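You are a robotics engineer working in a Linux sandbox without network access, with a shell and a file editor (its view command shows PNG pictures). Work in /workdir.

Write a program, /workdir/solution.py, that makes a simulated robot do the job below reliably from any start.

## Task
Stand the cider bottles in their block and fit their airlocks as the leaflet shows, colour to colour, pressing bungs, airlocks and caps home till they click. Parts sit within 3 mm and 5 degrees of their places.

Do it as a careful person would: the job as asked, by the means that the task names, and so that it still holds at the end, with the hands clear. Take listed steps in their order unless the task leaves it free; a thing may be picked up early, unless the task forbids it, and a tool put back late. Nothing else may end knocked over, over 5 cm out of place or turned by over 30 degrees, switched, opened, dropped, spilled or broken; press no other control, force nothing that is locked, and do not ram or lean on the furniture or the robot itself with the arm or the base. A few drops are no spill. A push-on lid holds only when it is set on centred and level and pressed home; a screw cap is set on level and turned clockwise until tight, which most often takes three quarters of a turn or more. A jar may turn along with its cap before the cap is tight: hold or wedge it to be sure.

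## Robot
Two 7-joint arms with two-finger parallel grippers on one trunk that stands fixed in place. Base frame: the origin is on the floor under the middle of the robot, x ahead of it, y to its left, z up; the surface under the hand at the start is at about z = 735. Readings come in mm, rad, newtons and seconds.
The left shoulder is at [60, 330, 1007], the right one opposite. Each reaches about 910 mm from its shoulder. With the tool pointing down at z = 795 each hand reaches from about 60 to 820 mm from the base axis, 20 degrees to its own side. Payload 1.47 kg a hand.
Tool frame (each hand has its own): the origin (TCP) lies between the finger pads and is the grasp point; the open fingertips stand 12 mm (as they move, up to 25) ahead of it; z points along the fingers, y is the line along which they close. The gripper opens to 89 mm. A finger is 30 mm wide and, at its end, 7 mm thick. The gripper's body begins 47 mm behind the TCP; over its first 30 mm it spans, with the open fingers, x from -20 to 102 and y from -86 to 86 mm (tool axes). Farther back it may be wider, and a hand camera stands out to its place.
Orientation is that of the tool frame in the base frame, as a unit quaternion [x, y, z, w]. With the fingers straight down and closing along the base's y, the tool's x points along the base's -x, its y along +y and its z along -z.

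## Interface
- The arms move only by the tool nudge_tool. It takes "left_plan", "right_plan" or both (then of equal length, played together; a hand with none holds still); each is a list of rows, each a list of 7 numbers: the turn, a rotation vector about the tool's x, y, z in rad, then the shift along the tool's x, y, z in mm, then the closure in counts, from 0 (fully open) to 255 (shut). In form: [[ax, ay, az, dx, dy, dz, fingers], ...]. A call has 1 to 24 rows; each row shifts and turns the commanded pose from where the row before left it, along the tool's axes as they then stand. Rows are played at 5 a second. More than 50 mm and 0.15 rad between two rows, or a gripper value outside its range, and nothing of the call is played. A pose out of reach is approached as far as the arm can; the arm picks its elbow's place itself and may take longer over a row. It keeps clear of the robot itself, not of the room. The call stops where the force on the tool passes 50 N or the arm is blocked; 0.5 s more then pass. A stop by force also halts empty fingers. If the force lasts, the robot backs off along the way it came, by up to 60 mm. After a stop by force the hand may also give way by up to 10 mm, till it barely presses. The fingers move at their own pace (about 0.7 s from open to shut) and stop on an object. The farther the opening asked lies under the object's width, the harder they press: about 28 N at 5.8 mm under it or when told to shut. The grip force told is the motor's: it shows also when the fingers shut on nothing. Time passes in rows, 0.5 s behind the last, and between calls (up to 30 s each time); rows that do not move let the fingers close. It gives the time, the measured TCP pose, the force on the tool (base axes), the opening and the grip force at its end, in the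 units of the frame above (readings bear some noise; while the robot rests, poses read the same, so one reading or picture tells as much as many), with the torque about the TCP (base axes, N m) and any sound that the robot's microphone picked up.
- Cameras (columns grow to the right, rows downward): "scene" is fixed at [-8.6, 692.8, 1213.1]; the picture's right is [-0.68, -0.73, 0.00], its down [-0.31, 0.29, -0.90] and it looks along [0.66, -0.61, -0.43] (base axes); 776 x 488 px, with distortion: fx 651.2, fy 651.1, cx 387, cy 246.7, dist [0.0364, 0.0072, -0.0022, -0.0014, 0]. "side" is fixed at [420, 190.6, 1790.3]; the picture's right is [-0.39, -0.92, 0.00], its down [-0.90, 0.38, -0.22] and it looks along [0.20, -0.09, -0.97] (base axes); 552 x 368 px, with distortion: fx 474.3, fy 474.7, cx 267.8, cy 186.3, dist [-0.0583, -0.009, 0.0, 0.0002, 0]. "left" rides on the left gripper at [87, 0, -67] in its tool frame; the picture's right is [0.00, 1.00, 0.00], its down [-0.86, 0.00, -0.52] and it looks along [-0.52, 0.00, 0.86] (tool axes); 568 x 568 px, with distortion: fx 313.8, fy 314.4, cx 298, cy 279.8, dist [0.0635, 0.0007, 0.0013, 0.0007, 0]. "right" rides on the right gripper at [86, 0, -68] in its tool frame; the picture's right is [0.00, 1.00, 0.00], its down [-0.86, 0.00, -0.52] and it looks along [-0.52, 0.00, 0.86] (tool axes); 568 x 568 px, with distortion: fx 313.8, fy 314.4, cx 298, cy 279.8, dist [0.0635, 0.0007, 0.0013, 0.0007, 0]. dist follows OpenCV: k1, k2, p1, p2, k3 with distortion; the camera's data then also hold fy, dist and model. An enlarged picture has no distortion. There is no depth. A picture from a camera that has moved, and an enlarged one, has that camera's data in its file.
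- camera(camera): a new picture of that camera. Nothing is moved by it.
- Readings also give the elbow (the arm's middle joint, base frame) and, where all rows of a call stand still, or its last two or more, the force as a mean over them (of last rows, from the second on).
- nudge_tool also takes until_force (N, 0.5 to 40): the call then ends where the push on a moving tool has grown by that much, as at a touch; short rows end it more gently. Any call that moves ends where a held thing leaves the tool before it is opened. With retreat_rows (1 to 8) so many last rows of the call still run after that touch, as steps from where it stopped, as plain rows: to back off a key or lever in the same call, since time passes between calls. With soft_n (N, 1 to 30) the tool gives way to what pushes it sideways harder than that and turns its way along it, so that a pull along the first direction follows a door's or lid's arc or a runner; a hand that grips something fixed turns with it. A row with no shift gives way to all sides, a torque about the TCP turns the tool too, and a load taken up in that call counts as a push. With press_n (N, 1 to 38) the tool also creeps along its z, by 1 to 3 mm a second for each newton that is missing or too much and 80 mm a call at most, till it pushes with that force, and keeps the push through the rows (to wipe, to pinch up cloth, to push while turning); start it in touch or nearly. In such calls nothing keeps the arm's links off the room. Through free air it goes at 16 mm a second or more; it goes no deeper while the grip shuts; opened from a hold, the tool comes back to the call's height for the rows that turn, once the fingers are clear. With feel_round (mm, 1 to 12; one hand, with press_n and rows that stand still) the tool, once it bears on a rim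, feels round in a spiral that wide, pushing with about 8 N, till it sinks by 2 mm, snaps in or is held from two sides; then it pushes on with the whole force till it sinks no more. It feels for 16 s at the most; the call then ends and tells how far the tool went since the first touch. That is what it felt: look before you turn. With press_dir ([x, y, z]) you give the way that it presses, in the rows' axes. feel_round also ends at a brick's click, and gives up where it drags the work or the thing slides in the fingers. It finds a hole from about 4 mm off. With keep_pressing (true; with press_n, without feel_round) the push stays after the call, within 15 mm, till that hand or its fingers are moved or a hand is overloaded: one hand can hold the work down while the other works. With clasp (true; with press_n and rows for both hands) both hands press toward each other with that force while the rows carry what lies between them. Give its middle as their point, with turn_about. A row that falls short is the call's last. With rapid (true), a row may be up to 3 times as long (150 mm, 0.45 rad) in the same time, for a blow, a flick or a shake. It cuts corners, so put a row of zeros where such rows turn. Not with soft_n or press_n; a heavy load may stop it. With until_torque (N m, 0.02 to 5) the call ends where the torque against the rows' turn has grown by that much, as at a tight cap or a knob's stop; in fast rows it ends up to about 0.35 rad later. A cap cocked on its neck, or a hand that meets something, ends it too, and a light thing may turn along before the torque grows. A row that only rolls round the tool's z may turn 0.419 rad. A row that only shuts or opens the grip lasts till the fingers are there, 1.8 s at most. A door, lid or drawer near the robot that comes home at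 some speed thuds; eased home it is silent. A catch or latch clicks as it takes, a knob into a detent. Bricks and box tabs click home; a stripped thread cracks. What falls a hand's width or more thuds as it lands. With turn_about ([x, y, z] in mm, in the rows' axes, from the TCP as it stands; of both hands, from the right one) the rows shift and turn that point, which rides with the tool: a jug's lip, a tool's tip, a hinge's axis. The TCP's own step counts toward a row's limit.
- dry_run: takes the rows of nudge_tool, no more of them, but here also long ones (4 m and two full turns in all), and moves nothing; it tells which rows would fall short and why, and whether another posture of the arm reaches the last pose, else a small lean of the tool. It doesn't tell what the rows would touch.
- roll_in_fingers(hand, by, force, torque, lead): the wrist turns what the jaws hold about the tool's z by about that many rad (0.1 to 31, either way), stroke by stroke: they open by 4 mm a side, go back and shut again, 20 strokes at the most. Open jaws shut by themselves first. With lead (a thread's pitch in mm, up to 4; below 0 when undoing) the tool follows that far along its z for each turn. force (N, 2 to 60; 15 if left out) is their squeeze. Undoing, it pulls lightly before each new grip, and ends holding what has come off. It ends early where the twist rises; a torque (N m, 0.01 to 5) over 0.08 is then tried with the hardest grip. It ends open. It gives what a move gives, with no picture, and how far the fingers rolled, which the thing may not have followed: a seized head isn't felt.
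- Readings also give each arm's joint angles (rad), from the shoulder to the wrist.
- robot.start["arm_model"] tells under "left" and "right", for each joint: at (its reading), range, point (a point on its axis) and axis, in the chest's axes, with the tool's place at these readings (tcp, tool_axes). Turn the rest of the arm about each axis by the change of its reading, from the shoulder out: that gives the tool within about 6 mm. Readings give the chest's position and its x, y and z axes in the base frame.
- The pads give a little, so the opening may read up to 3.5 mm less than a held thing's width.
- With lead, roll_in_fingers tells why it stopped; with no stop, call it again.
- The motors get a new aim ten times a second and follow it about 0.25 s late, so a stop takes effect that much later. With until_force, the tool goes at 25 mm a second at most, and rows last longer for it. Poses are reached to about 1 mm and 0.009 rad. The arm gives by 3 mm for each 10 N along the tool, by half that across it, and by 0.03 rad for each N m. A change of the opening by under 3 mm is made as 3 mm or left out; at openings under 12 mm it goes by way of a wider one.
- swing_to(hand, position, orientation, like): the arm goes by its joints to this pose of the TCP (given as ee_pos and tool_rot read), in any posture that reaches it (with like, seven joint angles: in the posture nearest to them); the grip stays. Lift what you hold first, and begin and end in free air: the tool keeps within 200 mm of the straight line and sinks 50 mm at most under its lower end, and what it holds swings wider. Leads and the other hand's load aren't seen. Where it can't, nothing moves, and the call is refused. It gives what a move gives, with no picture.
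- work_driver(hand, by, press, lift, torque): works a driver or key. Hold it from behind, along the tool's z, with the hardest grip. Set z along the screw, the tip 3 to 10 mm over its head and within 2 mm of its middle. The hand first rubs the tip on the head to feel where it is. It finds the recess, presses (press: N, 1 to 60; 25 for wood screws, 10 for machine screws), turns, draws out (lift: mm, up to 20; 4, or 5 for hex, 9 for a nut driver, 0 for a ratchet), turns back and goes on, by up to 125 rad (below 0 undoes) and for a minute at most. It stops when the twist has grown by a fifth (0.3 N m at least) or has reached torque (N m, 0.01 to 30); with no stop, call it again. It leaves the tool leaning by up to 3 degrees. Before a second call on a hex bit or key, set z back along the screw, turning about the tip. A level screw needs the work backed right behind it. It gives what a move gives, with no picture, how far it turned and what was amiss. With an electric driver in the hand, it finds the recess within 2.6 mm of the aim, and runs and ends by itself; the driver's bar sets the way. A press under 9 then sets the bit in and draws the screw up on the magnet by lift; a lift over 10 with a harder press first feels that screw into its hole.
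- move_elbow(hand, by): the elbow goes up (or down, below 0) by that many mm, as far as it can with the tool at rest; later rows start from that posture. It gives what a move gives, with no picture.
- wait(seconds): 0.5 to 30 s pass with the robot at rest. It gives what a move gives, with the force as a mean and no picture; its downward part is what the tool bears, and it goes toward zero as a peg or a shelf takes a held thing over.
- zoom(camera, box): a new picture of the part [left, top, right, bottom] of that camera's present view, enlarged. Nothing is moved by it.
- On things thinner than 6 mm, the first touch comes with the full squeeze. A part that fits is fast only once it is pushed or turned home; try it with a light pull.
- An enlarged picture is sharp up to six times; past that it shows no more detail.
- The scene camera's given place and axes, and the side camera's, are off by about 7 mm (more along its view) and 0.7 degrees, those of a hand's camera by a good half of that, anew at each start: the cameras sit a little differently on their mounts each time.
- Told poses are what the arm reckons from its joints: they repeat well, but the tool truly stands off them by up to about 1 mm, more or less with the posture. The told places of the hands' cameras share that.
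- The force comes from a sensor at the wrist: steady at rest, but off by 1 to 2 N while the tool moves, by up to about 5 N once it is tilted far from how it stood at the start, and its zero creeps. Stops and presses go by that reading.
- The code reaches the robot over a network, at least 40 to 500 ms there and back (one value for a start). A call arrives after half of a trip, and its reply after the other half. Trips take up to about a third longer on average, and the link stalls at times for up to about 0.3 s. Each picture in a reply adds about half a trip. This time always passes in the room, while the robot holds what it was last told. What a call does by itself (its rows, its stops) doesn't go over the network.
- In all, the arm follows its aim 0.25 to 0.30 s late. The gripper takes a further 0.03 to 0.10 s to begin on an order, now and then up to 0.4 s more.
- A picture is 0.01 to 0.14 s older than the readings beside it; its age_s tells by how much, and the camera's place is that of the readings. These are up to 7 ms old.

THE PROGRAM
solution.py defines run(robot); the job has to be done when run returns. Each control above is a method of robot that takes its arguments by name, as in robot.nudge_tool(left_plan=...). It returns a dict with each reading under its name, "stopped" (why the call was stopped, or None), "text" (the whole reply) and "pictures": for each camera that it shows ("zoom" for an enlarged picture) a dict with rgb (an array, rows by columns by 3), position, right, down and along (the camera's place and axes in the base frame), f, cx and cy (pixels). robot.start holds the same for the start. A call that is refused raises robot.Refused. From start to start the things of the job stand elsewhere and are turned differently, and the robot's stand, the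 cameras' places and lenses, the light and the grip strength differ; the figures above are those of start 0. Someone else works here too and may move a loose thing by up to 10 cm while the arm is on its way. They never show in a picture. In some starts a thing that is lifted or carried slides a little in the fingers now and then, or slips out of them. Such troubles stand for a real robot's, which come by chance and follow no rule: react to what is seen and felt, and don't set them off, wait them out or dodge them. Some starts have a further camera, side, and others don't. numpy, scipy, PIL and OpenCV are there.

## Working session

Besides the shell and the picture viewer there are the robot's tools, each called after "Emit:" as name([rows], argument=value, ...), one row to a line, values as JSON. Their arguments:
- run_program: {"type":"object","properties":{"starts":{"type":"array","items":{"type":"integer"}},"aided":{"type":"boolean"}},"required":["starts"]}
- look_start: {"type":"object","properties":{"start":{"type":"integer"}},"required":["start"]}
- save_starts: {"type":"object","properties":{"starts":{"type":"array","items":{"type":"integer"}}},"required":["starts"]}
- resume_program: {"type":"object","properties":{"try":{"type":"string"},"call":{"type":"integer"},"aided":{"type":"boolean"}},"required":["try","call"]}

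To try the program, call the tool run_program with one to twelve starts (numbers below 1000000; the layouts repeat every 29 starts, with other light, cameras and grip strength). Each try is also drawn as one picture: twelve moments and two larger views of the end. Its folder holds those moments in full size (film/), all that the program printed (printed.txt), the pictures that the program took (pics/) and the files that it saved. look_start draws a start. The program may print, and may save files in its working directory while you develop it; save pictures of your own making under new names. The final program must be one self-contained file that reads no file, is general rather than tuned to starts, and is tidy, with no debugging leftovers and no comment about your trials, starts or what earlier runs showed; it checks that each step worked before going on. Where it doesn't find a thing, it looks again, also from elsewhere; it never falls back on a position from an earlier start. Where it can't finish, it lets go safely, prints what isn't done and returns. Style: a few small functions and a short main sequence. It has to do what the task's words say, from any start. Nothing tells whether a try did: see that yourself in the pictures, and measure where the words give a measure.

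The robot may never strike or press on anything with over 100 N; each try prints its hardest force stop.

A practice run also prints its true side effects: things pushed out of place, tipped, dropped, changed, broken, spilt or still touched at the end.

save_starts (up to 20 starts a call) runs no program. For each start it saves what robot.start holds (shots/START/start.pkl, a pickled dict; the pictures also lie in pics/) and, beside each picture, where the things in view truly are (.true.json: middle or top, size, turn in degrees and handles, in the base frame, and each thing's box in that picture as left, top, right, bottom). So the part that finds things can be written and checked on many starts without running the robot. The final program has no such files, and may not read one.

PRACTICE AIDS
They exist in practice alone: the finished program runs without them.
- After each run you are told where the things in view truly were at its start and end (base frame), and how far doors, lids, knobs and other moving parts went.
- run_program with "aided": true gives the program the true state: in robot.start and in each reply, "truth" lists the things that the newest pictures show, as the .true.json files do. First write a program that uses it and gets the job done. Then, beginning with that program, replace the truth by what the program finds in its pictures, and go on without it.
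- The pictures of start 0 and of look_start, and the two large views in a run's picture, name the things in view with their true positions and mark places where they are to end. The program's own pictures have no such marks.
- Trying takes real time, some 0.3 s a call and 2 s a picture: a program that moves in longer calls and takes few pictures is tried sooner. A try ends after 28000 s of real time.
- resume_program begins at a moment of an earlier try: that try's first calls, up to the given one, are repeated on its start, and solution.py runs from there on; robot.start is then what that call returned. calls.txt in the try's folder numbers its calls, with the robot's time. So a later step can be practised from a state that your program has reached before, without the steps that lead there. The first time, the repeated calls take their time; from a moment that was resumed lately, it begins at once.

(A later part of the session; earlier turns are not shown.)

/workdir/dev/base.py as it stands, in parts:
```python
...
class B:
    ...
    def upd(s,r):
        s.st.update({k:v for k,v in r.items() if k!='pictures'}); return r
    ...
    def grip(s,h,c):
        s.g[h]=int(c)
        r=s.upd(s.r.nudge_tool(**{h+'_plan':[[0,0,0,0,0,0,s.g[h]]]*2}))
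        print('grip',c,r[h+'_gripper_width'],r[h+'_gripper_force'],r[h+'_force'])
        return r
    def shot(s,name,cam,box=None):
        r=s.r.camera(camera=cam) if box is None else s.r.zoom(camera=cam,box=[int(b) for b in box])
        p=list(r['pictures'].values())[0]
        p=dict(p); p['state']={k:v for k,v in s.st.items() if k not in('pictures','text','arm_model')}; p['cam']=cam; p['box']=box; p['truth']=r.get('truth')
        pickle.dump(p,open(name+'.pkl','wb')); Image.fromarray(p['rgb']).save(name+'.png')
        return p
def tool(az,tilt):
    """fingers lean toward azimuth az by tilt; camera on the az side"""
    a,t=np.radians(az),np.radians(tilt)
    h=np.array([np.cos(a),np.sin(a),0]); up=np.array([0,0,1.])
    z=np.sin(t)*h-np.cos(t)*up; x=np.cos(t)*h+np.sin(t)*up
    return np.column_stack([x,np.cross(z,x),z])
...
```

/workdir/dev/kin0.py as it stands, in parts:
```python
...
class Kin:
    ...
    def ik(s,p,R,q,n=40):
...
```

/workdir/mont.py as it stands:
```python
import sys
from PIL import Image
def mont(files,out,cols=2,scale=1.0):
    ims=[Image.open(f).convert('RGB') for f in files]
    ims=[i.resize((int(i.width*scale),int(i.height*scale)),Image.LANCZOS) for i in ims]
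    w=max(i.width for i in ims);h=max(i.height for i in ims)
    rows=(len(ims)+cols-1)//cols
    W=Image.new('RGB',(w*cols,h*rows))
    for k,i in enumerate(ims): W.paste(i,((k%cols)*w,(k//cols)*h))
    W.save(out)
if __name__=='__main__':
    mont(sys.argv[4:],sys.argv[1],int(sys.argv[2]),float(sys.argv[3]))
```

Emit:
run_program(starts=[0])

```text
start 0: the program ran to its end; ended at 62 s after 44 calls; force stops 1, the hardest at 54 N; side effects: none; picture: runs/005_start0/film.png
truly, at the start (base frame, mm): bottle block middle [672.0, 91.0, 758.0], turned -96.0 degrees; apple cider bottle middle [538.0, 117.0, 810.0], turned 38.0 degrees; float middle [484.0, 390.0, 752.0], turned -71.0 degrees; pear cider bottle middle [812.0, -89.0, 810.0], turned 100.0 degrees; float middle [558.0, 3.0, 752.0], turned -53.0 degrees; bung middle [686.0, 261.0, 750.0], turned -115.0 degrees; airlock middle [600.0, 303.0, 753.0], turned 157.0 degrees; airlock cap middle [792.0, 45.0, 741.0], turned 23.0 degrees; bung middle [550.0, -242.0, 750.0], turned -7.0 degrees; airlock middle [580.0, -121.0, 753.0], turned 58.0 degrees; airlock cap middle [449.0, -62.0, 741.0], turned 128.0 degrees
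truly, at the end (base frame, mm): bottle block middle [672.0, 91.0, 758.0], turned -96.0 degrees; apple cider bottle middle [538.0, 117.0, 810.0], turned 38.0 degrees; float middle [484.0, 390.0, 752.0], turned -71.0 degrees; pear cider bottle middle [812.0, -89.0, 810.0], turned 100.0 degrees; float middle [558.0, 3.0, 752.0], turned -53.0 degrees; bung middle [686.0, 261.0, 750.0], turned -115.0 degrees; airlock middle [600.0, 303.0, 753.0], turned 157.0 degrees; airlock cap middle [792.0, 45.0, 741.0], turned 23.0 degrees; bung middle [550.0, -242.0, 750.0], turned -7.0 degrees; airlock middle [580.0, -121.0, 753.0], turned 58.0 degrees; airlock cap middle [449.0, -62.0, 741.0], turned 128.0 degrees; leaflet middle [962.0, 210.0, 868.0], turned -86.0 degrees; airlock holder middle [694.0, 390.0, 748.0], turned -90.0 degrees; airlock holder middle [694.0, -210.0, 748.0], turned -90.0 degrees
2  0.37] 38.4
go left [650. 100. 950.] err [-0.1  0.6  0.2] [0.11 0.   0.11] q [ 0.39  0.59 -0.02  1.27  0.01  1.28  0.37] F [-0.1, 0.3, 0.1] t 39.4
go left [ 650.  100. 1000.] err [-0.2 -0.4 -1. ] [-0.11  0.34 -0.34] q [ 0.38  0.59 -0.02  1.12  0.01  1.43  0.36] F [-0.3, 0.0, 0.2] t 40.5
go left [650. 100. 950.] err [ 0.4 -0.1  1.2] [-0.11  0.11  0.23] q [ 0.38  0.59 -0.02  1.26  0.01  1.29  0.37] F [0.1, 0.0, 0.4] t 41.5
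go left [ 650.  100. 1000.] err [-0.2 -0.1 -0.3] [ 0.23 -0.34 -0.34] q [ 0.39  0.59 -0.02  1.14  0.    1.42  0.36] F [-0.1, -0.1, -0.1] t 42.5
go left [650. 100. 950.] err [-0.3 -0.3  0.3] [-0.11  0.11  0.23] q [ 0.38  0.59 -0.01  1.27  0.01  1.28  0.37] F [0.1, 0.3, 0.5] t 43.5
go left [ 650.  100. 1000.] err [ 0.   0.7 -1.2] [-0.11  0.11  0.11] q [ 0.38  0.59 -0.01  1.13  0.01  1.42  0.37] F [0.0, 0.1, -0.2] t 44.6
swing left [650, 100, 950] err [0.2 0.  0.3] [-0.11  0.11  0.11] q [ 0.38  0.59 -0.01  1.27  0.01  1.28  0.37] dq [-0.  0.  0. -0.  0.  0.  0.] fkerr [-0.48  0.3   0.11] dt 1.0 maxdq 0.14 None
swing left [650, 100, 1000] err [ 0.3  0.3 -0.4] [-0.11  0.11  0.11] q [ 0.38  0.59 -0.01  1.13  0.01  1.42  0.37] dq [-0.  0.  0. -0.  0.  0.  0.] fkerr [-0.16 -0.46  0.86] dt 1.0 maxdq 0.14 None
swing left [650, 100, 950] err [ 0.5 -0.3  0.8] [-0.11  0.11  0.11] q [ 0.38  0.59 -0.01  1.27  0.01  1.28  0.37] dq [-0.    0.    0.01 -0.   -0.    0.    0.  ] fkerr [-0.27  0.43  0.45] dt 1.0 maxdq 0.14 None
swing left [650, 100, 1000] err [ 0.3  0.3 -0.9] [-0.11  0.11  0.23] q [ 0.38  0.59 -0.01  1.13  0.01  1.42  0.37] dq [-0.01  0.    0.01  0.   -0.   -0.    0.  ] fkerr [ 0.09  0.74 -0.05] dt 1.0 maxdq 0.14 None
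swing left [650, 100, 1000] err [ 0.2 -0.3  0.3] [-0.08  0.24 -0.08] q [ 0.53  0.6  -0.26  1.13  0.15  1.43  1.87] dq [-0.01  0.    0.01 -0.01 -0.    0.01 -0.  ] fkerr [-0.26 -0.29  0.89] dt 2.5 maxdq 1.50 None
swing left [650, 100, 1000] err [-0.2  0.4 -0.4] [-0.22  0.13  0.13] q [ 0.66  0.63 -0.48  1.12  0.28  1.45 -3.08] dq [-0.08 -0.02  0.14  0.01 -0.08 -0.01  0.04] fkerr [-0.02 -0.08  0.93] dt 6.3 maxdq 4.95 None
swing left [650, 100, 1000] err [0.2 0.1 0.9] [-0.    0.16 -0.08] q [ 0.74  0.67 -0.62  1.12  0.37  1.46 -1.38] dq [-0.04 -0.01  0.07 -0.   -0.05 -0.01  0.02] fkerr [-0.63 -1.06 -0.7 ] dt 2.7 maxdq 1.66 None
swing left [650, 100, 1000] err [ 0.   0.  -0.2] [-0.11 -0.01 -0.02] q [ 0.57  0.61 -0.32  1.12  0.18  1.43 -2.69] dq [-0.03 -0.01  0.06  0.   -0.03 -0.    0.02] fkerr [-0.34  0.29  0.87] dt 2.4 maxdq 1.33 None
```

```bash
cd /workdir; cat runs/005_start0/printed.txt | cut -c1-260; python3 - <<'E'
import pickle
p=pickle.load(open('/workdir/runs/004_start0/bung.pkl','rb'))
for n in ['bung','air','bung2','f0']:
    p=pickle.load(open(f'/workdir/runs/004_start0/{n}.pkl','rb'))
    for t in p['truth']:
        if t['name'] in('leaflet',): print(t)
E
```

```text
left zero [array([ -41.24,  330.02, 1889.54]), array([[-1.,  0., -0.],
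       [-0., -1.,  0.],
       [-0.,  0.,  1.]]), array([[  60.  ,  330.1 , 1007.2 ],
       [  60.  ,  330.1 , 1007.2 ],
       [  59.95,  330.11, 1300.23],
       [ 112.45,  330.12, 1300.18],
       [  34.83,  330.13, 1642.7 ],
       [  34.83,  330.13, 1642.7 ],
       [ -41.19,  330.05, 1739.74]]), array([[ 0.,  0., -1.],
       [-0.,  1.,  0.],
       [ 0., -0., -1.],
       [-0.,  1., -0.],
       [ 0., -0., -1.],
       [-0.,  1., -0.],
       [ 0., -0., -1.]])]
right zero [array([ -41.18, -329.99, 1889.58]), array([[-1.,  0., -0.],
       [-0., -1., -0.],
       [-0., -0.,  1.]]), array([[  60.  , -329.9 , 1007.2 ],
       [  60.  , -329.9 , 1007.2 ],
       [  59.96, -329.89, 1300.21],
       [ 112.47, -329.93, 1300.2 ],
       [  34.92, -329.88, 1642.71],
       [  34.92, -329.88, 1642.71],
       [ -41.12, -329.94, 1739.78]]), array([[ 0.,  0.,  1.],
       [ 0.,  1.,  0.],
       [ 0., -0.,  1.],
       [-0.,  1., -0.],
       [ 0.,  0.,  1.],
       [-0.,  1.,  0.],
       [-0., -0.,  1.]])]
swing right [250, -620, 1080] err [23.   5.6  2.5] [-0.64  4.67  7.01] q [-0.92 -0.59 -0.07  2.3  -0.01  1.26 -0.19] dq [ 0.07  0.06  0.03 -0.06 -0.05  0.04 -0.02] fkerr [0.65 0.15 0.43] dt 3.6 maxdq 2.26 stopped (right hand): the force on the tool passed its 
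['stopped', 'text', 'time_s', 'left_ee_pos', 'left_tool_rot', 'left_force', 'left_ft_torque', 'left_gripper_width', 'left_gripper_force', 'left_joint angles', 'left_elbow', 'right_ee_pos', 'right_tool_rot', 'right_force', 'right_ft_torque', 'right_gripper_widt
swing left [500, 300, 1050] err [0.1 0.  0.2] [-0.15 -0.04  0.21] q [ 0.02 -0.39  0.05  2.31 -0.01  0.88  0.08] dq [ 0.01 -0.   -0.01 -0.    0.    0.    0.  ] fkerr [-0.03  0.35  0.64] dt 3.5 maxdq 2.44 None
swing left [700, 100, 1000] err [-0.7  0.5 -0.4] [ 0.12 -0.13  0.2 ] q [ 0.33  0.4   0.02  1.58 -0.01  0.72  0.  ] dq [-0.01 -0.    0.01  0.01 -0.01 -0.01  0.01] fkerr [0.3  0.25 1.16] dt 2.6 maxdq 0.79 None
swing left [700, 100, 1000] err [-0.1  0.9  0.3] [-0.11 -0.03 -0.13] q [ 0.57  1.06 -0.32  0.4  -0.16  1.73  1.61] dq [ 0.01 -0.   -0.04  0.01  0.03 -0.   -0.01] fkerr [-0.17  0.51  1.36] dt 2.6 maxdq 1.59 None
swing left [650, 100, 1000] err [ 0.  -0.4 -1. ] [ 0.   -0.23  0.11] q [ 0.38  0.59 -0.01  1.13  0.01  1.42  0.37] dq [ 0.01 -0.   -0.01  0.01  0.   -0.01  0.  ] fkerr [0.42 0.37 1.6 ] dt 3.1 maxdq 1.23 None
[0.3, 0, 0] [ 0.  -0.1 -0.4] [0. 0. 0.] [ 0.39  0.59 -0.03  1.14  0.01  1.42  0.37] 16.2
[0.3, 0, 0] [ 1.  -0.8 -0.3] [0. 0. 0.] [ 0.39  0.59 -0.03  1.13  0.01  1.42  0.37] 17.0
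[0.3, 0, 0] [ 1.  -0.7 -0.5] [0. 0. 0.] [ 0.39  0.59 -0.03  1.13  0.01  1.42  0.37] 17.8
[0.3, 0, 0] [ 1.  -0.7 -0.5] [0. 0. 0.] [ 0.39  0.59 -0.03  1.13  0.01  1.42  0.37] 18.6
[0.3, 0, 0] [ 1.7  -0.1  -0.99] [0. 0. 0.] [ 0.39  0.6  -0.03  1.12  0.01  1.42  0.37] 19.4
[-0.3, 0, 0] [ 1.8  -0.2  -0.89] [0. 0. 0.] [ 0.39  0.6  -0.03  1.12  0.01  1.42  0.37] 20.3
[-0.3, 0, 0] [ 1.41 -1.   -1.09] [0. 0. 0.] [ 0.39  0.59 -0.03  1.13  0.01  1.42  0.37] 21.1
[-0.3, 0, 0] [ 0.8 -0.1 -1. ] [0. 0. 0.] [ 0.39  0.59 -0.03  1.13  0.01  1.42  0.37] 21.9
[-0.3, 0, 0] [ 0.8 -0.2 -1. ] [0. 0. 0.] [ 0.39  0.59 -0.03  1.13  0.01  1.42  0.37] 22.7
[-0.3, 0, 0] [ 0.41 -0.8  -1.2 ] [0. 0. 0.] [ 0.39  0.59 -0.03  1.13  0.01  1.42  0.37] 23.5
[0, 0.5, 0] [-0.2 -0.  -0.7] [0. 0. 0.] [ 0.39  0.59 -0.03  1.14  0.01  1.42  0.37] 24.4
[0, 0.5, 0] [ 0.5  0.5 -0.2] [ 0.   -0.11 -0.  ] [ 0.39  0.59 -0.03  1.13  0.01  1.42  0.37] 25.2
[0, 0.5, 0] [ 0.3  1.1 -0.6] [0. 0. 0.] [ 0.39  0.59 -0.03  1.13  0.01  1.42  0.37] 26.0
[0, -1, 0] [ 0.3  0.  -0.5] [0. 0. 0.] [ 0.39  0.59 -0.03  1.13  0.01  1.42  0.37] 26.8
[0, 1, 0] [-0.2  0.8 -1.4] [0. 0. 0.] [ 0.39  0.59 -0.03  1.13  0.01  1.42  0.37] 27.6
[0, 0, 1] [0.3 0.6 0.3] [0. 0. 0.] [ 0.39  0.59 -0.03  1.13  0.01  1.41  0.37] 28.4
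[0, 0, -1] [-0.2  1.3 -0.8] [0. 0. 0.] [ 0.39  0.59 -0.03  1.13  0.01  1.42  0.37] 29.2
[0, 0, 0] [-0.1  1.1 -0.4] [0. 0. 0.] [ 0.39  0.59 -0.03  1.13  0.01  1.42  0.37] 30.1
[0, 0, 20] [ 0.12  0.8  19.9 ] [ 0.   -0.11 -0.  ] [ 0.39  0.59 -0.02  1.2   0.01  1.36  0.37] 31.0
[0, 0, 20] [-0.86  1.3  39.2 ] [ 0.   -0.11 -0.  ] [ 0.39  0.59 -0.02  1.25  0.01  1.3   0.37] 32.0
[0, 0, 20] [-0.64  0.7  59.1 ] [0. 0. 0.] [ 0.39  0.59 -0.02  1.3   0.01  1.25  0.37] 33.0
[0, 0, -20] [ 0.14  1.4  39.5 ] [0. 0. 0.] [ 0.39  0.59 -0.02  1.25  0.01  1.3   0.37] 33.9
[0, 0, -20] [ 0.42  1.4  19.4 ] [0. 0. 0.] [ 0.39  0.59 -0.02  1.19  0.01  1.36  0.37] 34.9
[0, 0, -20] [ 0.6  0.6 -0.2] [0. 0. 0.] [ 0.39  0.59 -0.02  1.13  0.01  1.42  0.37] 36.5
[0, 0, 0] [ 0.1  1.4 -1.2] [0. 0. 0.] [ 0.39  0.59 -0.02  1.13  0.01  1.42  0.37] 38.4
go left [650. 100. 950.] err [-0.1  0.6  0.2] [0.11 0.   0.11] q [ 0.39  0.59 -0.02  1.27  0.01  1.28  0.37] F [-0.1, 0.3, 0.1] t 39.4
go left [ 650.  100. 1000.] err [-0.2 -0.4 -1. ] [-0.11  0.34 -0.34] q [ 0.38  0.59 -0.02  1.12  0.01  1.43  0.36] F [-0.3, 0.0, 0.2] t 40.5
go left [650. 100. 950.] err [ 0.4 -0.1  1.2] [-0.11  0.11  0.23] q [ 0.38  0.59 -0.02  1.26  0.01  1.29  0.37] F [0.1, 0.0, 0.4] t 41.5
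go left [ 650.  100. 1000.] err [-0.2 -0.1 -0.3] [ 0.23 -0.34 -0.34] q [ 0.39  0.59 -0.02  1.14  0.    1.42  0.36] F [-0.1, -0.1, -0.1] t 42.5
go left [650. 100. 950.] err [-0.3 -0.3  0.3] [-0.11  0.11  0.23] q [ 0.38  0.59 -0.01  1.27  0.01  1.28  0.37] F [0.1, 0.3, 0.5] t 43.5
go left [ 650.  100. 1000.] err [ 0.   0.7 -1.2] [-0.11  0.11  0.11] q [ 0.38  0.59 -0.01  1.13  0.01  1.42  0.37] F [0.0, 0.1, -0.2] t 44.6
swing left [650, 100, 950] err [0.2 0.  0.3] [-0.11  0.11  0.11] q [ 0.38  0.59 -0.01  1.27  0.01  1.28  0.37] dq [-0.  0.  0. -0.  0.  0.  0.] fkerr [-0.48  0.3   0.11] dt 1.0 maxdq 0.14 None
swing left [650, 100, 1000] err [ 0.3  0.3 -0.4] [-0.11  0.11  0.11] q [ 0.38  0.59 -0.01  1.13  0.01  1.42  0.37] dq [-0.  0.  0. -0.  0.  0.  0.] fkerr [-0.16 -0.46  0.86] dt 1.0 maxdq 0.14 None
swing left [650, 100, 950] err [ 0.5 -0.3  0.8] [-0.11  0.11  0.11] q [ 0.38  0.59 -0.01  1.27  0.01  1.28  0.37] dq [-0.    0.    0.01 -0.   -0.    0.    0.  ] fkerr [-0.27  0.43  0.45] dt 1.0 maxdq 0.14 None
swing left [650, 100, 1000] err [ 0.3  0.3 -0.9] [-0.11  0.11  0.23] q [ 0.38  0.59 -0.01  1.13  0.01  1.42  0.37] dq [-0.01  0.    0.01  0.   -0.   -0.    0.  ] fkerr [ 0.09  0.74 -0.05] dt 1.0 maxdq 0.14 None
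swing left [650, 100, 1000] err [ 0.2 -0.3  0.3] [-0.08  0.24 -0.08] q [ 0.53  0.6  -0.26  1.13  0.15  1.43  1.87] dq [-0.01  0.    0.01 -0.01 -0.    0.01 -0.  ] fkerr [-0.26 -0.29  0.89] dt 2.5 maxdq 1.50 None
swing left [650, 100, 1000] err [-0.2  0.4 -0.4] [-0.22  0.13  0.13] q [ 0.66  0.63 -0.48  1.12  0.28  1.45 -3.08] dq [-0.08 -0.02  0.14  0.01 -0.08 -0.01  0.04] fkerr [-0.02 -0.08  0.93] dt 6.3 maxdq 4.95 None
swing left [650, 100, 1000] err [0.2 0.1 0.9] [-0.    0.16 -0.08] q [ 0.74  0.67 -0.62  1.12  0.37  1.46 -1.38] dq [-0.04 -0.01  0.07 -0.   -0.05 -0.01  0.02] fkerr [-0.63 -1.06 -0.7 ] dt 2.7 maxdq 1.66 None
swing left [650, 100, 1000] err [ 0.   0.  -0.2] [-0.11 -0.01 -0.02] q [ 0.57  0.61 -0.32  1.12  0.18  1.43 -2.69] dq [-0.03 -0.01  0.06  0.   -0.03 -0.    0.02] fkerr [-0.34  0.29  0.87] dt 2.4 maxdq 1.33 None
{'name': 'leaflet', 'centre': [962.0, 210.0, 868.0], 'size': [420.0, 193.0, 265.0], 'yaw': -86.0, 'tilt': 0, 'foot_top_z': [735.0, 1000.0]}
{'name': 'leaflet', 'centre': [962.0, 210.0, 868.0], 'size': [420.0, 193.0, 265.0], 'yaw': -86.0, 'tilt': 0, 'foot_top_z': [735.0, 1000.0]}
{'name': 'leaflet', 'centre': [962.0, 210.0, 868.0], 'size': [420.0, 193.0, 265.0], 'yaw': -86.0, 'tilt': 0, 'foot_top_z': [735.0, 1000.0]}
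```

View /workdir/runs/005_start0/film.png

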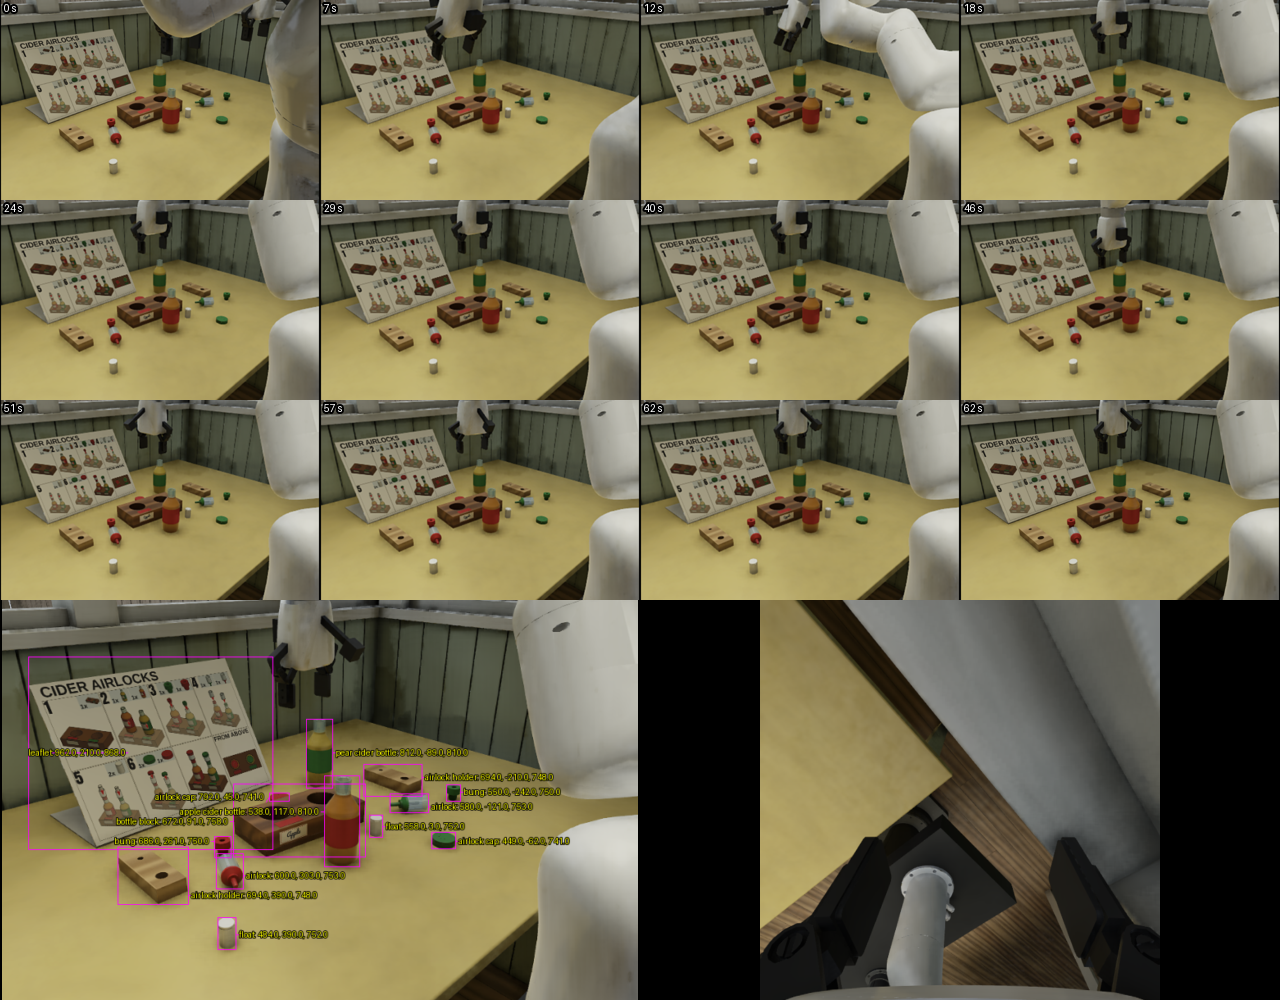

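```bash
cd /workdir; python3 mont.py m2.png 4 0.5 shots/{1,3,7,9,10,12,13,16,20,21,25,27}/pics/000_scene.png
```

```text
(no output)
```

View /workdir/m2.png

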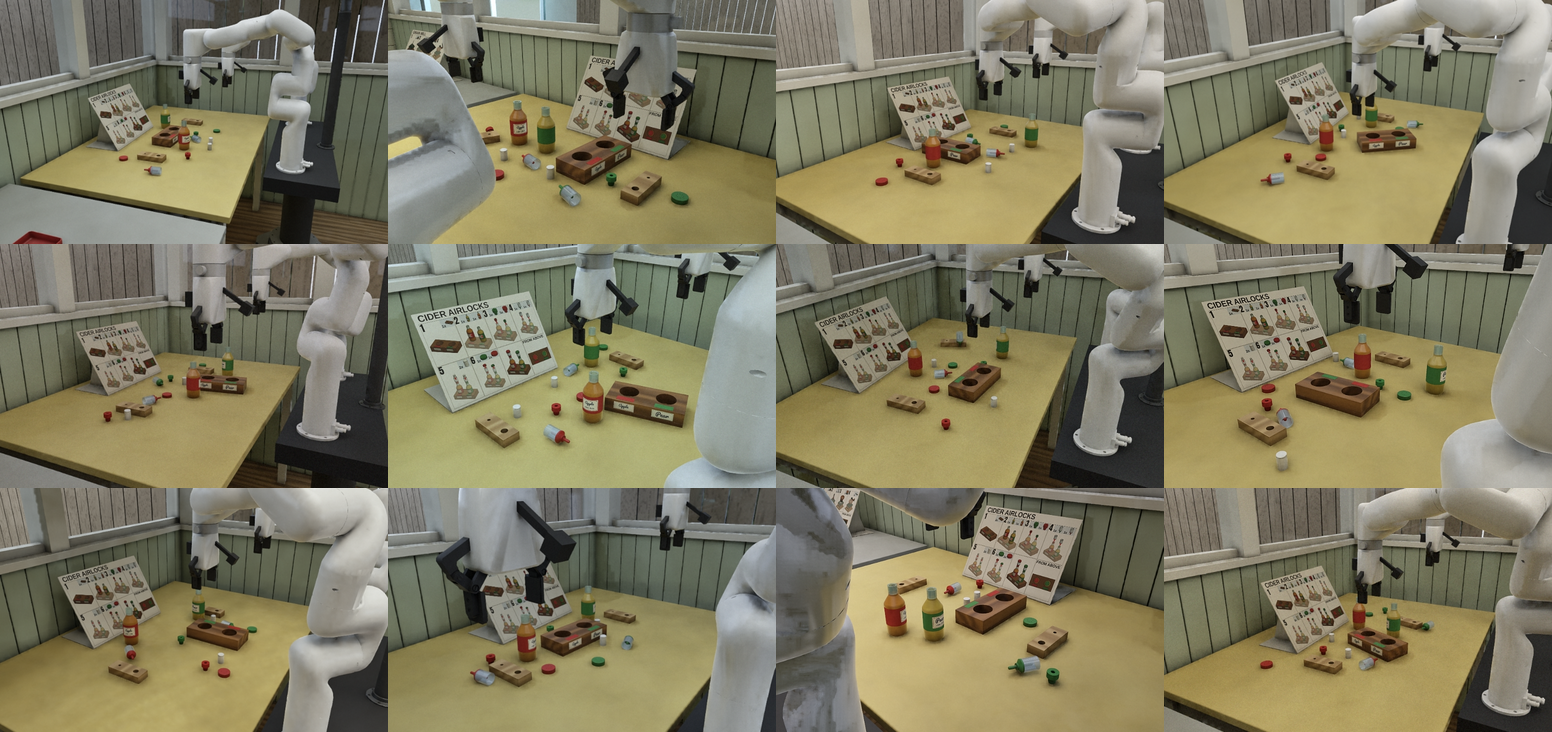

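```bash
cd /workdir; python3 - <<'E'
import pickle, numpy as np
from PIL import Image
np.set_printoptions(precision=2,suppress=True)
for s in range(0,29,2):
    d=pickle.load(open(f'shots/{s}/start.pkl','rb')); out=[]
    for c in ('left','right'):
        p=d['pictures'][c]; im=p['rgb'][60:300,100:480].reshape(-1,3).astype(float); m=np.median(im,0)
        R=np.array([p['right'],p['down'],p['along']])
        from scipy.spatial.transform import Rotation as Rot
        T=Rot.from_quat(d[c+'_tool_rot']).as_matrix()
        out+= [m, np.log(m[[0,2]]/m[1]), T.T@(p['position']-d[c+'_ee_pos']), (T.T@p['along'])*100]
    print(s,*out, p['f'],p['cx'],p['dist'][0])
E
python3 mont.py m2.png 5 0.55 shots/{1,2,4,6,7,9,12,17,22,26}/pics/000_left.png
```

```text
0 [193. 178. 114.] [ 0.08 -0.45] [ 87.83   0.   -67.32] [-51.78  -0.06  85.56] [147. 133.  82.] [ 0.1  -0.48] [ 85.97   0.1  -67.47] [-51.6   -0.04  85.66] 313.8 298.0 0.0635
2 [176. 161. 101.] [ 0.09 -0.47] [ 85.8   0.3 -68. ] [-51.74   0.12  85.58] [144. 130.  81.] [ 0.1  -0.47] [ 86.86  -0.24 -67.97] [-51.63   0.09  85.64] 313.8 298.0 0.0635
4 [171. 157. 106.] [ 0.09 -0.39] [ 86.66   0.44 -67.67] [-51.72  -0.07  85.58] [191. 176. 115.] [ 0.08 -0.43] [ 86.6  -0.4 -67.5] [-51.81  -0.08  85.53] 313.8 298.0 0.0635
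6 [156. 150. 103.] [ 0.04 -0.38] [ 86.66  -1.11 -67.67] [-51.74  -0.17  85.57] [196. 179. 115.] [ 0.09 -0.44] [ 86.67   0.4  -67.37] [-51.76  -0.25  85.56] 313.8 298.0 0.0635
8 [179. 171. 118.] [ 0.05 -0.37] [ 86.9  -0.5 -67.3] [-51.7    0.14  85.6 ] [174. 163. 112.] [ 0.07 -0.38] [ 86.4   0.2 -67.5] [-51.63   0.11  85.64] 313.8 298.0 0.0635
10 [204. 187. 125.] [ 0.09 -0.4 ] [ 86.6   -0.74 -67.6 ] [-51.82   0.14  85.52] [168. 146.  92.] [ 0.14 -0.46] [ 86.8    0.17 -67.2 ] [-51.78   0.14  85.54] 313.8 298.0 0.0635
12 [183. 173. 111.] [ 0.06 -0.44] [ 87.6  -0.3 -67.6] [-51.65   0.07  85.63] [175. 165. 107.] [ 0.06 -0.43] [ 86.2   0.4 -67.1] [-51.7   -0.02  85.59] 313.8 298.0 0.0635
14 [165. 153.  97.] [ 0.08 -0.46] [ 87.1   0.5 -67.5] [-51.78   0.04  85.55] [179. 166. 107.] [ 0.08 -0.44] [ 86.   -0.1 -67.6] [-51.75   0.01  85.57] 313.8 298.0 0.0635
16 [177. 164. 109.] [ 0.08 -0.41] [ 86.1  -0.3 -67.9] [-51.68   0.05  85.61] [156. 138.  89.] [ 0.12 -0.44] [ 86.9   -0.17 -67.6 ] [-51.71   0.16  85.59] 313.8 298.0 0.0635
18 [160. 145.  90.] [ 0.1  -0.48] [ 87.36   0.1  -67.97] [-51.62  -0.01  85.64] [149. 138.  87.] [ 0.08 -0.46] [ 86.1   -0.27 -67.5 ] [-51.71   0.17  85.59] 313.8 298.0 0.0635
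20 [155. 137.  85.] [ 0.12 -0.48] [ 88.5  -1.  -66.4] [-51.69   0.02  85.61] [162. 149.  96.] [ 0.08 -0.44] [ 86.87   0.33 -67.47] [-51.77   0.01  85.55] 313.8 298.0 0.0635
22 [170. 153.  97.] [ 0.11 -0.46] [ 86.8  -0.9 -67.6] [-51.74  -0.05  85.57] [161. 153. 101.] [ 0.05 -0.42] [ 86.9   0.2 -67.3] [-51.8   -0.04  85.54] 313.8 298.0 0.0635
24 [158. 138.  89.] [ 0.14 -0.44] [ 86.1   0.6 -67.3] [-51.66   0.07  85.63] [174. 152.  94.] [ 0.14 -0.48] [ 86.64  -0.13 -67.73] [-51.63   0.06  85.64] 313.8 298.0 0.0635
26 [174. 156.  98.] [ 0.11 -0.46] [ 86.24  -0.8  -67.73] [-51.72   0.16  85.59] [146. 129.  78.] [ 0.12 -0.5 ] [ 86.57   0.19 -67.77] [-51.59   0.14  85.67] 313.8 298.0 0.0635
28 [170. 154. 103.] [ 0.1 -0.4] [ 86.   -0.2 -67.7] [-51.59  -0.13  85.67] [138. 125.  83.] [ 0.1  -0.41] [ 87.    -0.33 -67.5 ] [-51.63  -0.09  85.64] 313.8 298.0 0.0635
```

View /workdir/m2.png

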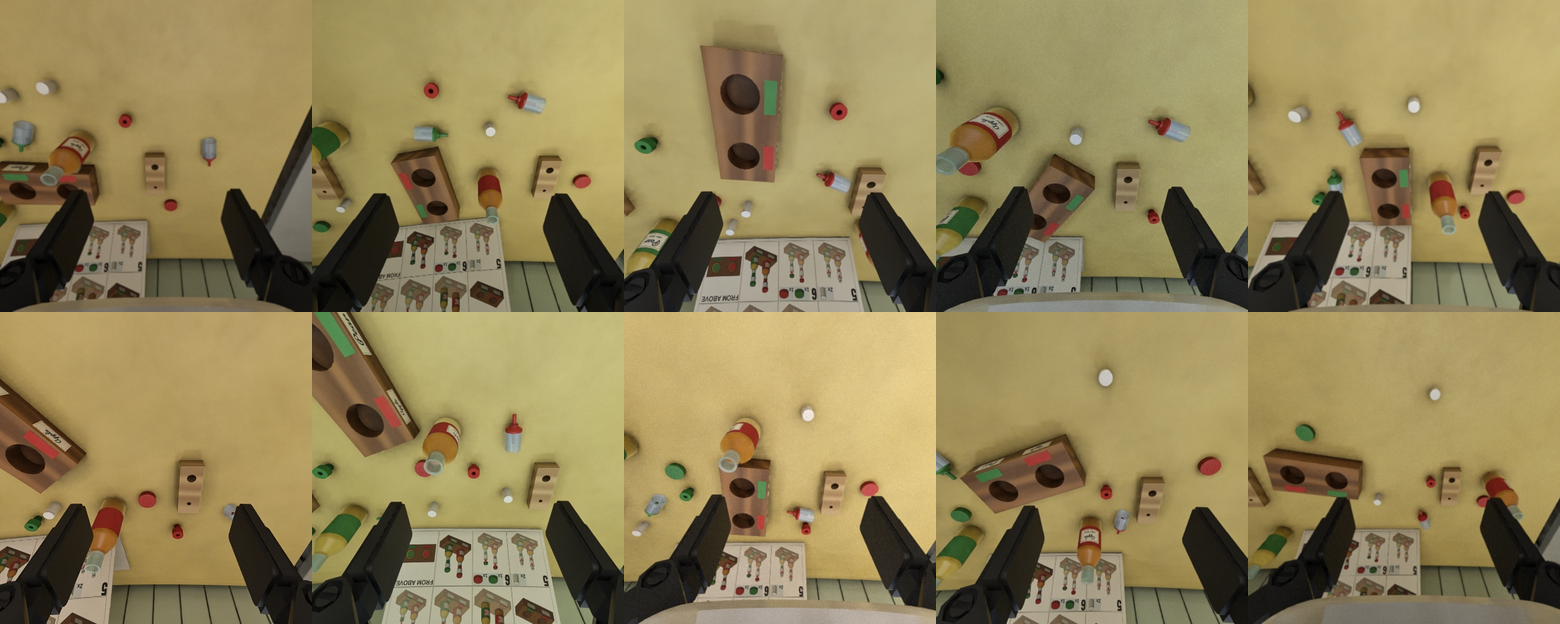

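```bash
cd /workdir; python3 - <<'E'
import pickle, numpy as np
from scipy.spatial.transform import Rotation as Rot
np.set_printoptions(precision=2,suppress=True)
for n in 'f0 f120 f255 bung bungz bung2 air float bottle hole hole2'.split():
    p=pickle.load(open(f'runs/004_start0/{n}.pkl','rb')); d=p['state']
    T=Rot.from_quat(d['left_tool_rot']).as_matrix()
    print(n,T.T@(p['position']-d['left_ee_pos']),(T.T@p['along'])*100,(T.T@p['right'])*100,d['left_tool_rot'],p['f'],p['cx'],p['cy'],p['box'])
E
cat > dev/e3.py <<'E'
def run(robot):
    b=B(robot)
    K={h:Kin(robot.start['arm_model'][h],np.array(robot.start['chest position'])) for h in ('left','right')}
    S={'left':1,'right':-1}
    def solve(h,p,R):
        w=np.array(p)-247*R[:,2]; az=np.arctan2(w[1]-330*S[h],w[0]-60)
        seeds=[[-S[h]*az,0.1,0,1.9,0,1.1,j] for j in(-2,0,2)]
        q,e=K[h].ik(np.array(p,float),R,seeds,60)
        ok=(e<2e-3)&((q>K[h].low+.1)&(q<K[h].high-.1)).all(1)&(q[:,3]>0.6)
        if not ok.any(): return None
        q=q[ok]; return q[np.argmin(np.abs(q[:,[2,4]]).sum(1))]
    def swing(h,p,R):
        q=solve(h,p,R)
        if q is None: print('no ik',h,p); return False
        try: r=b.upd(robot.swing_to(hand=h,position=[float(x) for x in p],orientation=Rot.from_matrix(R).as_quat().tolist(),like=q.tolist()))
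        except robot.Refused as x: print('REFUSED',x); return False
        if r['stopped']: print(r['stopped'])
        return True
    def look(h,name,X,az,t,d,w,zmin=985):
        R=tool(az,t); X=np.array(X,float)
        cam=X-R@np.array([-0.52,0,0.86])*d; p=cam-R@np.array([87,0,-67])
        if p[2]<zmin: cam=X+(cam-X)*(1+(zmin-p[2])/(cam[2]-X[2])); p=cam-R@np.array([87,0,-67])
        if p[1]<-430 or not swing(h,p,R): return False
        k=313.8*w/np.linalg.norm(cam-X)
        b.shot(name,h,[298-k,275-k,298+k,275+k]); return True
    truth=robot.start['truth']; pickle.dump(robot.start,open('start.pkl','wb'))
    for h in K: swing(h,[340,360*S[h],1120],tool(0,0))
    for h in K:
        s=S[h]
        swing(h,[480,360*s,1110],tool(0,31))
        b.shot(f'{h}_open',h); b.shot(f'{h}_openz',h,[120,180,476,536]); b.grip(h,255); b.shot(f'{h}_shutz',h,[220,260,376,416])
        b.shot(f'{h}_s0',h)
        for i,(p,az,t) in enumerate([([600,330*s,1080],-50*s,10),([620,100*s,1080],0,10),([420,60*s,1110],0,38)]):
            if swing(h,p,tool(az,t)): b.shot(f'{h}_s{i+1}',h)
        blk=[t for t in b.st['truth'] if t['name']=='bottle block'] or [t for t in truth if t['name']=='bottle block']
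        c=np.array(blk[0]['centre'])+[0,0,23]; az0=np.degrees(np.arctan2(c[1]-330*s,c[0]-60))
        for i,(a,t) in enumerate([(-75,31),(0,40),(75,31),(180,0)]):
            look(h,f'{h}_b{i}',c,az0+a,t,300,130)
        for i,t in enumerate(truth):
            if t['name'] in('bottle block','leaflet','airlock holder') or t['centre'][1]*s<=0: continue
            c=np.array(t['centre']); az0=np.degrees(np.arctan2(c[1]-330*s,c[0]-60))
            far=np.hypot(c[1]-330*s,c[0]-60)>620
            look(h,f'{h}_p{i}',c,az0,(55 if 'bottle' in t['name'] else 25) if far else 0,250,100 if 'bottle' in t['name'] else 50)
        swing(h,[340,360*s,1120],tool(0,0))
E
cat dev/base.py dev/kin0.py dev/e3.py > solution.py
```

```text
f0 [ 86.43   0.4  -67.12] [-51.83   0.07  85.52] [  0.13 100.    -0.  ] [0.941, -0.339, -0.001, -0.001] 313.8 298.0 279.8 None
f120 [ 86.43   0.4  -67.02] [-51.83   0.07  85.52] [  0.13 100.    -0.  ] [0.941, -0.339, -0.001, -0.001] 313.8 298.0 279.8 None
f255 [ 86.43   0.4  -67.02] [-51.83   0.07  85.52] [  0.13 100.    -0.  ] [0.941, -0.339, -0.001, -0.001] 313.8 298.0 279.8 None
bung [ 86.31   0.53 -67.77] [-51.78   0.04  85.56] [  0.08 100.     0.01] [0.962, -0.06, 0.266, 0.02] 313.8 298.0 279.8 None
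bungz [ 86.22   0.94 -67.7 ] [-51.81   0.02  85.53] [  0.04 100.     0.01] [0.962, -0.06, 0.266, 0.02] 1488.4 298.1 302.1 [np.float64(235.5592006288487), np.float64(216.29301978192768), np.float64(355.5592006288487), np.float64(336.2930197819277)]
bung2 [ 86.62   0.11 -67.89] [-51.76   0.17  85.56] [  0.2  100.01  -0.07] [0.864, -0.054, 0.501, 0.03] 313.8 298.0 279.8 None
air [ 86.19   0.05 -67.75] [-51.78   0.12  85.56] [  0.16 100.01  -0.06] [0.949, -0.167, 0.262, 0.048] 313.8 298.0 279.8 None
float [ 86.65  -0.09 -67.84] [-51.81   0.23  85.53] [  0.09 100.    -0.22] [0.964, 0.001, 0.265, 0.001] 313.8 298.0 279.8 None
bottle [ 86.35  -0.09 -67.89] [-51.74   0.19  85.58] [ 0.1  99.99 -0.17] [0.94, -0.209, 0.263, 0.056] 313.8 298.0 279.8 None
hole [ 86.35   0.07 -67.63] [-51.85   0.18  85.51] [  0.16 100.01  -0.12] [0.951, -0.143, 0.27, 0.039] 313.8 298.0 279.8 None
hole2 [ 86.32   0.27 -67.88] [-51.77   0.11  85.55] [ -0.   100.    -0.13] [0.929, 0.139, 0.338, -0.054] 313.8 298.0 279.8 None
```

Emit:
run_program(starts=[0,3,13,28], aided=true)

```text
start 0: the program ran to its end; ended at 68 s after 54 calls; force stops 0; side effects: none; picture: runs/006_start0/film.png
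truly, at the start (base frame, mm): bottle block middle [672.0, 91.0, 758.0], turned -96.0 degrees; apple cider bottle middle [538.0, 117.0, 810.0], turned 38.0 degrees; float middle [484.0, 390.0, 752.0], turned -71.0 degrees; pear cider bottle middle [812.0, -89.0, 810.0], turned 100.0 degrees; float middle [558.0, 3.0, 752.0], turned -53.0 degrees; bung middle [686.0, 261.0, 750.0], turned -115.0 degrees; airlock middle [600.0, 303.0, 753.0], turned 157.0 degrees; airlock cap middle [792.0, 45.0, 741.0], turned 23.0 degrees; bung middle [550.0, -242.0, 750.0], turned -7.0 degrees; airlock middle [580.0, -121.0, 753.0], turned 58.0 degrees; airlock cap middle [449.0, -62.0, 741.0], turned 128.0 degrees
truly, at the end (base frame, mm): bottle block middle [672.0, 91.0, 758.0], turned -96.0 degrees; apple cider bottle middle [538.0, 117.0, 810.0], turned 38.0 degrees; float middle [484.0, 390.0, 752.0], turned -71.0 degrees; pear cider bottle middle [812.0, -89.0, 810.0], turned 100.0 degrees; float middle [558.0, 3.0, 752.0], turned -53.0 degrees; bung middle [686.0, 261.0, 750.0], turned -115.0 degrees; airlock middle [600.0, 303.0, 753.0], turned 157.0 degrees; airlock cap middle [792.0, 45.0, 741.0], turned 23.0 degrees; bung middle [550.0, -242.0, 750.0], turned -7.0 degrees; airlock middle [580.0, -121.0, 753.0], turned 58.0 degrees; airlock cap middle [449.0, -62.0, 741.0], turned 128.0 degrees
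grip 255 0.0 19.6 [0.0, -0.1, 1.2]
no ik left [600.41 118.96 985.  ]
no ik left [636.91 -48.81 985.  ]
grip 255 0.0 22.5 [-0.2, 0.0, -0.2]
no ik right [642.17 116.46 985.  ]
no ik right [685.11  54.04 985.  ]
no ik right [608.68  47.44 985.  ]

start 3: the program ran to its end; ended at 77 s after 54 calls; force stops 0; side effects: none; picture: runs/006_start3/film.png
truly, at the start (base frame, mm): bottle block middle [688.0, -126.0, 758.0], turned -2.0 degrees; apple cider bottle middle [646.0, 170.0, 810.0], turned -28.0 degrees; float middle [541.0, -78.0, 752.0], turned -86.0 degrees; pear cider bottle middle [661.0, 54.0, 810.0], turned 139.0 degrees; float middle [529.0, 109.0, 752.0], turned 50.0 degrees; bung middle [622.0, 302.0, 747.0], turned 109.0 degrees; airlock middle [554.0, 23.0, 753.0], turned 80.0 degrees; airlock cap middle [447.0, 41.0, 741.0], turned -126.0 degrees; bung middle [619.0, -230.0, 750.0], turned 178.0 degrees; airlock middle [493.0, -182.0, 753.0], turned 73.0 degrees; airlock cap middle [670.0, -404.0, 741.0], turned -64.0 degrees; airlock holder middle [644.0, -310.0, 748.0], turned -90.0 degrees; airlock holder middle [558.0, 277.0, 748.0], turned -114.0 degrees
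truly, at the end (base frame, mm): bottle block middle [688.0, -126.0, 758.0], turned -2.0 degrees; apple cider bottle middle [646.0, 170.0, 810.0], turned -28.0 degrees; float middle [541.0, -78.0, 752.0], turned -86.0 degrees; pear cider bottle middle [661.0, 54.0, 810.0], turned 139.0 degrees; float middle [529.0, 109.0, 752.0], turned 50.0 degrees; bung middle [622.0, 302.0, 747.0], turned 109.0 degrees; airlock middle [554.0, 23.0, 753.0], turned 80.0 degrees; airlock cap middle [447.0, 41.0, 741.0], turned -126.0 degrees; bung middle [619.0, -230.0, 750.0], turned 178.0 degrees; airlock middle [493.0, -182.0, 753.0], turned 73.0 degrees; airlock cap middle [670.0, -404.0, 741.0], turned -64.0 degrees; airlock holder middle [558.0, 277.0, 748.0], turned -114.0 degrees
grip 255 0.0 22.2 [0.7, 0.2, 0.4]
no ik left [702.04 -89.39 985.  ]
no ik left [ 657.53 -150.69  985.  ]
no ik left [625.81 -80.84 985.  ]
grip 255 0.0 22.6 [0.1, -0.3, 0.0]
no ik right [ 614.9  -149.75  985.  ]
no ik right [ 770.31 -416.17  985.  ]

start 13: the program ran to its end; ended at 77 s after 56 calls; force stops 0; side effects: none; picture: runs/006_start13/film.png
truly, at the start (base frame, mm): bottle block middle [525.0, 154.0, 758.0], turned 84.0 degrees; apple cider bottle middle [798.0, 164.0, 810.0], turned 17.0 degrees; float middle [408.0, 261.0, 752.0], turned -163.0 degrees; pear cider bottle middle [522.0, -154.0, 810.0], turned 89.0 degrees; float middle [765.0, 67.0, 752.0], turned 23.0 degrees; bung middle [502.0, 448.0, 750.0], turned 2.0 degrees; airlock middle [680.0, 138.0, 753.0], turned -144.0 degrees; airlock cap middle [659.0, 253.0, 741.0], turned 17.0 degrees; bung middle [557.0, -8.0, 750.0], turned -172.0 degrees; airlock middle [757.0, -179.0, 778.0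], turned 41.0 degrees; airlock cap middle [690.0, 33.0, 741.0], turned 123.0 degrees; airlock holder middle [694.0, 390.0, 748.0], turned -90.0 degrees
truly, at the end (base frame, mm): bottle block middle [525.0, 154.0, 758.0], turned 84.0 degrees; apple cider bottle middle [798.0, 164.0, 810.0], turned 17.0 degrees; float middle [408.0, 261.0, 752.0], turned -163.0 degrees; pear cider bottle middle [522.0, -154.0, 810.0], turned 89.0 degrees; float middle [765.0, 67.0, 752.0], turned 23.0 degrees; bung middle [502.0, 448.0, 750.0], turned 2.0 degrees; airlock middle [680.0, 138.0, 753.0], turned -144.0 degrees; airlock cap middle [659.0, 253.0, 741.0], turned 17.0 degrees; bung middle [557.0, -8.0, 750.0], turned -172.0 degrees; airlock middle [757.0, -179.0, 778.0], turned 41.0 degrees; airlock cap middle [690.0, 33.0, 741.0], turned 123.0 degrees
grip 255 0.0 22.5 [-0.8, 0.1, 0.3]
no ik left [453.12 181.21 985.  ]
no ik left [759.22 240.12 985.  ]
grip 255 0.0 22.4 [0.6, 0.8, -1.0]
no ik right [471.75  98.57 985.  ]
no ik right [637.24  43.98 985.  ]

start 28: the program ran to its end; ended at 80 s after 60 calls; force stops 0; side effects: none; picture: runs/006_start28/film.png
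truly, at the start (base frame, mm): bottle block middle [675.0, -27.0, 758.0], turned -71.0 degrees; apple cider bottle middle [506.0, 71.0, 810.0], turned 127.0 degrees; float middle [502.0, -92.0, 752.0], turned -172.0 degrees; pear cider bottle middle [741.0, -212.0, 810.0], turned 113.0 degrees; float middle [605.0, -252.0, 752.0], turned -53.0 degrees; bung middle [629.0, 256.0, 759.0], turned -4.0 degrees; airlock middle [764.0, 337.0, 753.0], turned -57.0 degrees; airlock cap middle [575.0, 191.0, 741.0], turned -150.0 degrees; bung middle [429.0, -215.0, 750.0], turned 31.0 degrees; airlock middle [496.0, -325.0, 753.0], turned -94.0 degrees; airlock cap middle [840.0, -291.0, 741.0], turned -115.0 degrees; airlock holder middle [568.0, 300.0, 748.0], turned -116.0 degrees; airlock holder middle [644.0, -310.0, 748.0], turned -90.0 degrees
truly, at the end (base frame, mm): bottle block middle [675.0, -27.0, 758.0], turned -71.0 degrees; apple cider bottle middle [506.0, 71.0, 810.0], turned 127.0 degrees; float middle [502.0, -92.0, 752.0], turned -172.0 degrees; pear cider bottle middle [741.0, -212.0, 810.0], turned 113.0 degrees; float middle [605.0, -252.0, 752.0], turned -53.0 degrees; bung middle [629.0, 256.0, 759.0], turned -4.0 degrees; airlock middle [764.0, 337.0, 753.0], turned -57.0 degrees; airlock cap middle [575.0, 191.0, 741.0], turned -150.0 degrees; bung middle [429.0, -215.0, 750.0], turned 31.0 degrees; airlock middle [496.0, -325.0, 753.0], turned -94.0 degrees; airlock cap middle [840.0, -291.0, 741.0], turned -115.0 degrees; airlock holder middle [568.0, 300.0, 748.0], turned -116.0 degrees
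grip 255 0.0 22.5 [0.1, 0.0, -0.2]
no ik left [608.53  11.59 985.  ]
grip 255 0.0 22.2 [0.0, -0.2, -1.6]
no ik right [606.05 -60.97 985.  ]
```

```bash
cd /workdir/runs/006_start13; python3 ../../mont.py ../../m.png 4 0.7 left_s{0,1,2,3}.png right_s{0,1,2,3}.png left_openz.png left_shutz.png right_b1.png left_b2.png
```

```text
(no output)
```

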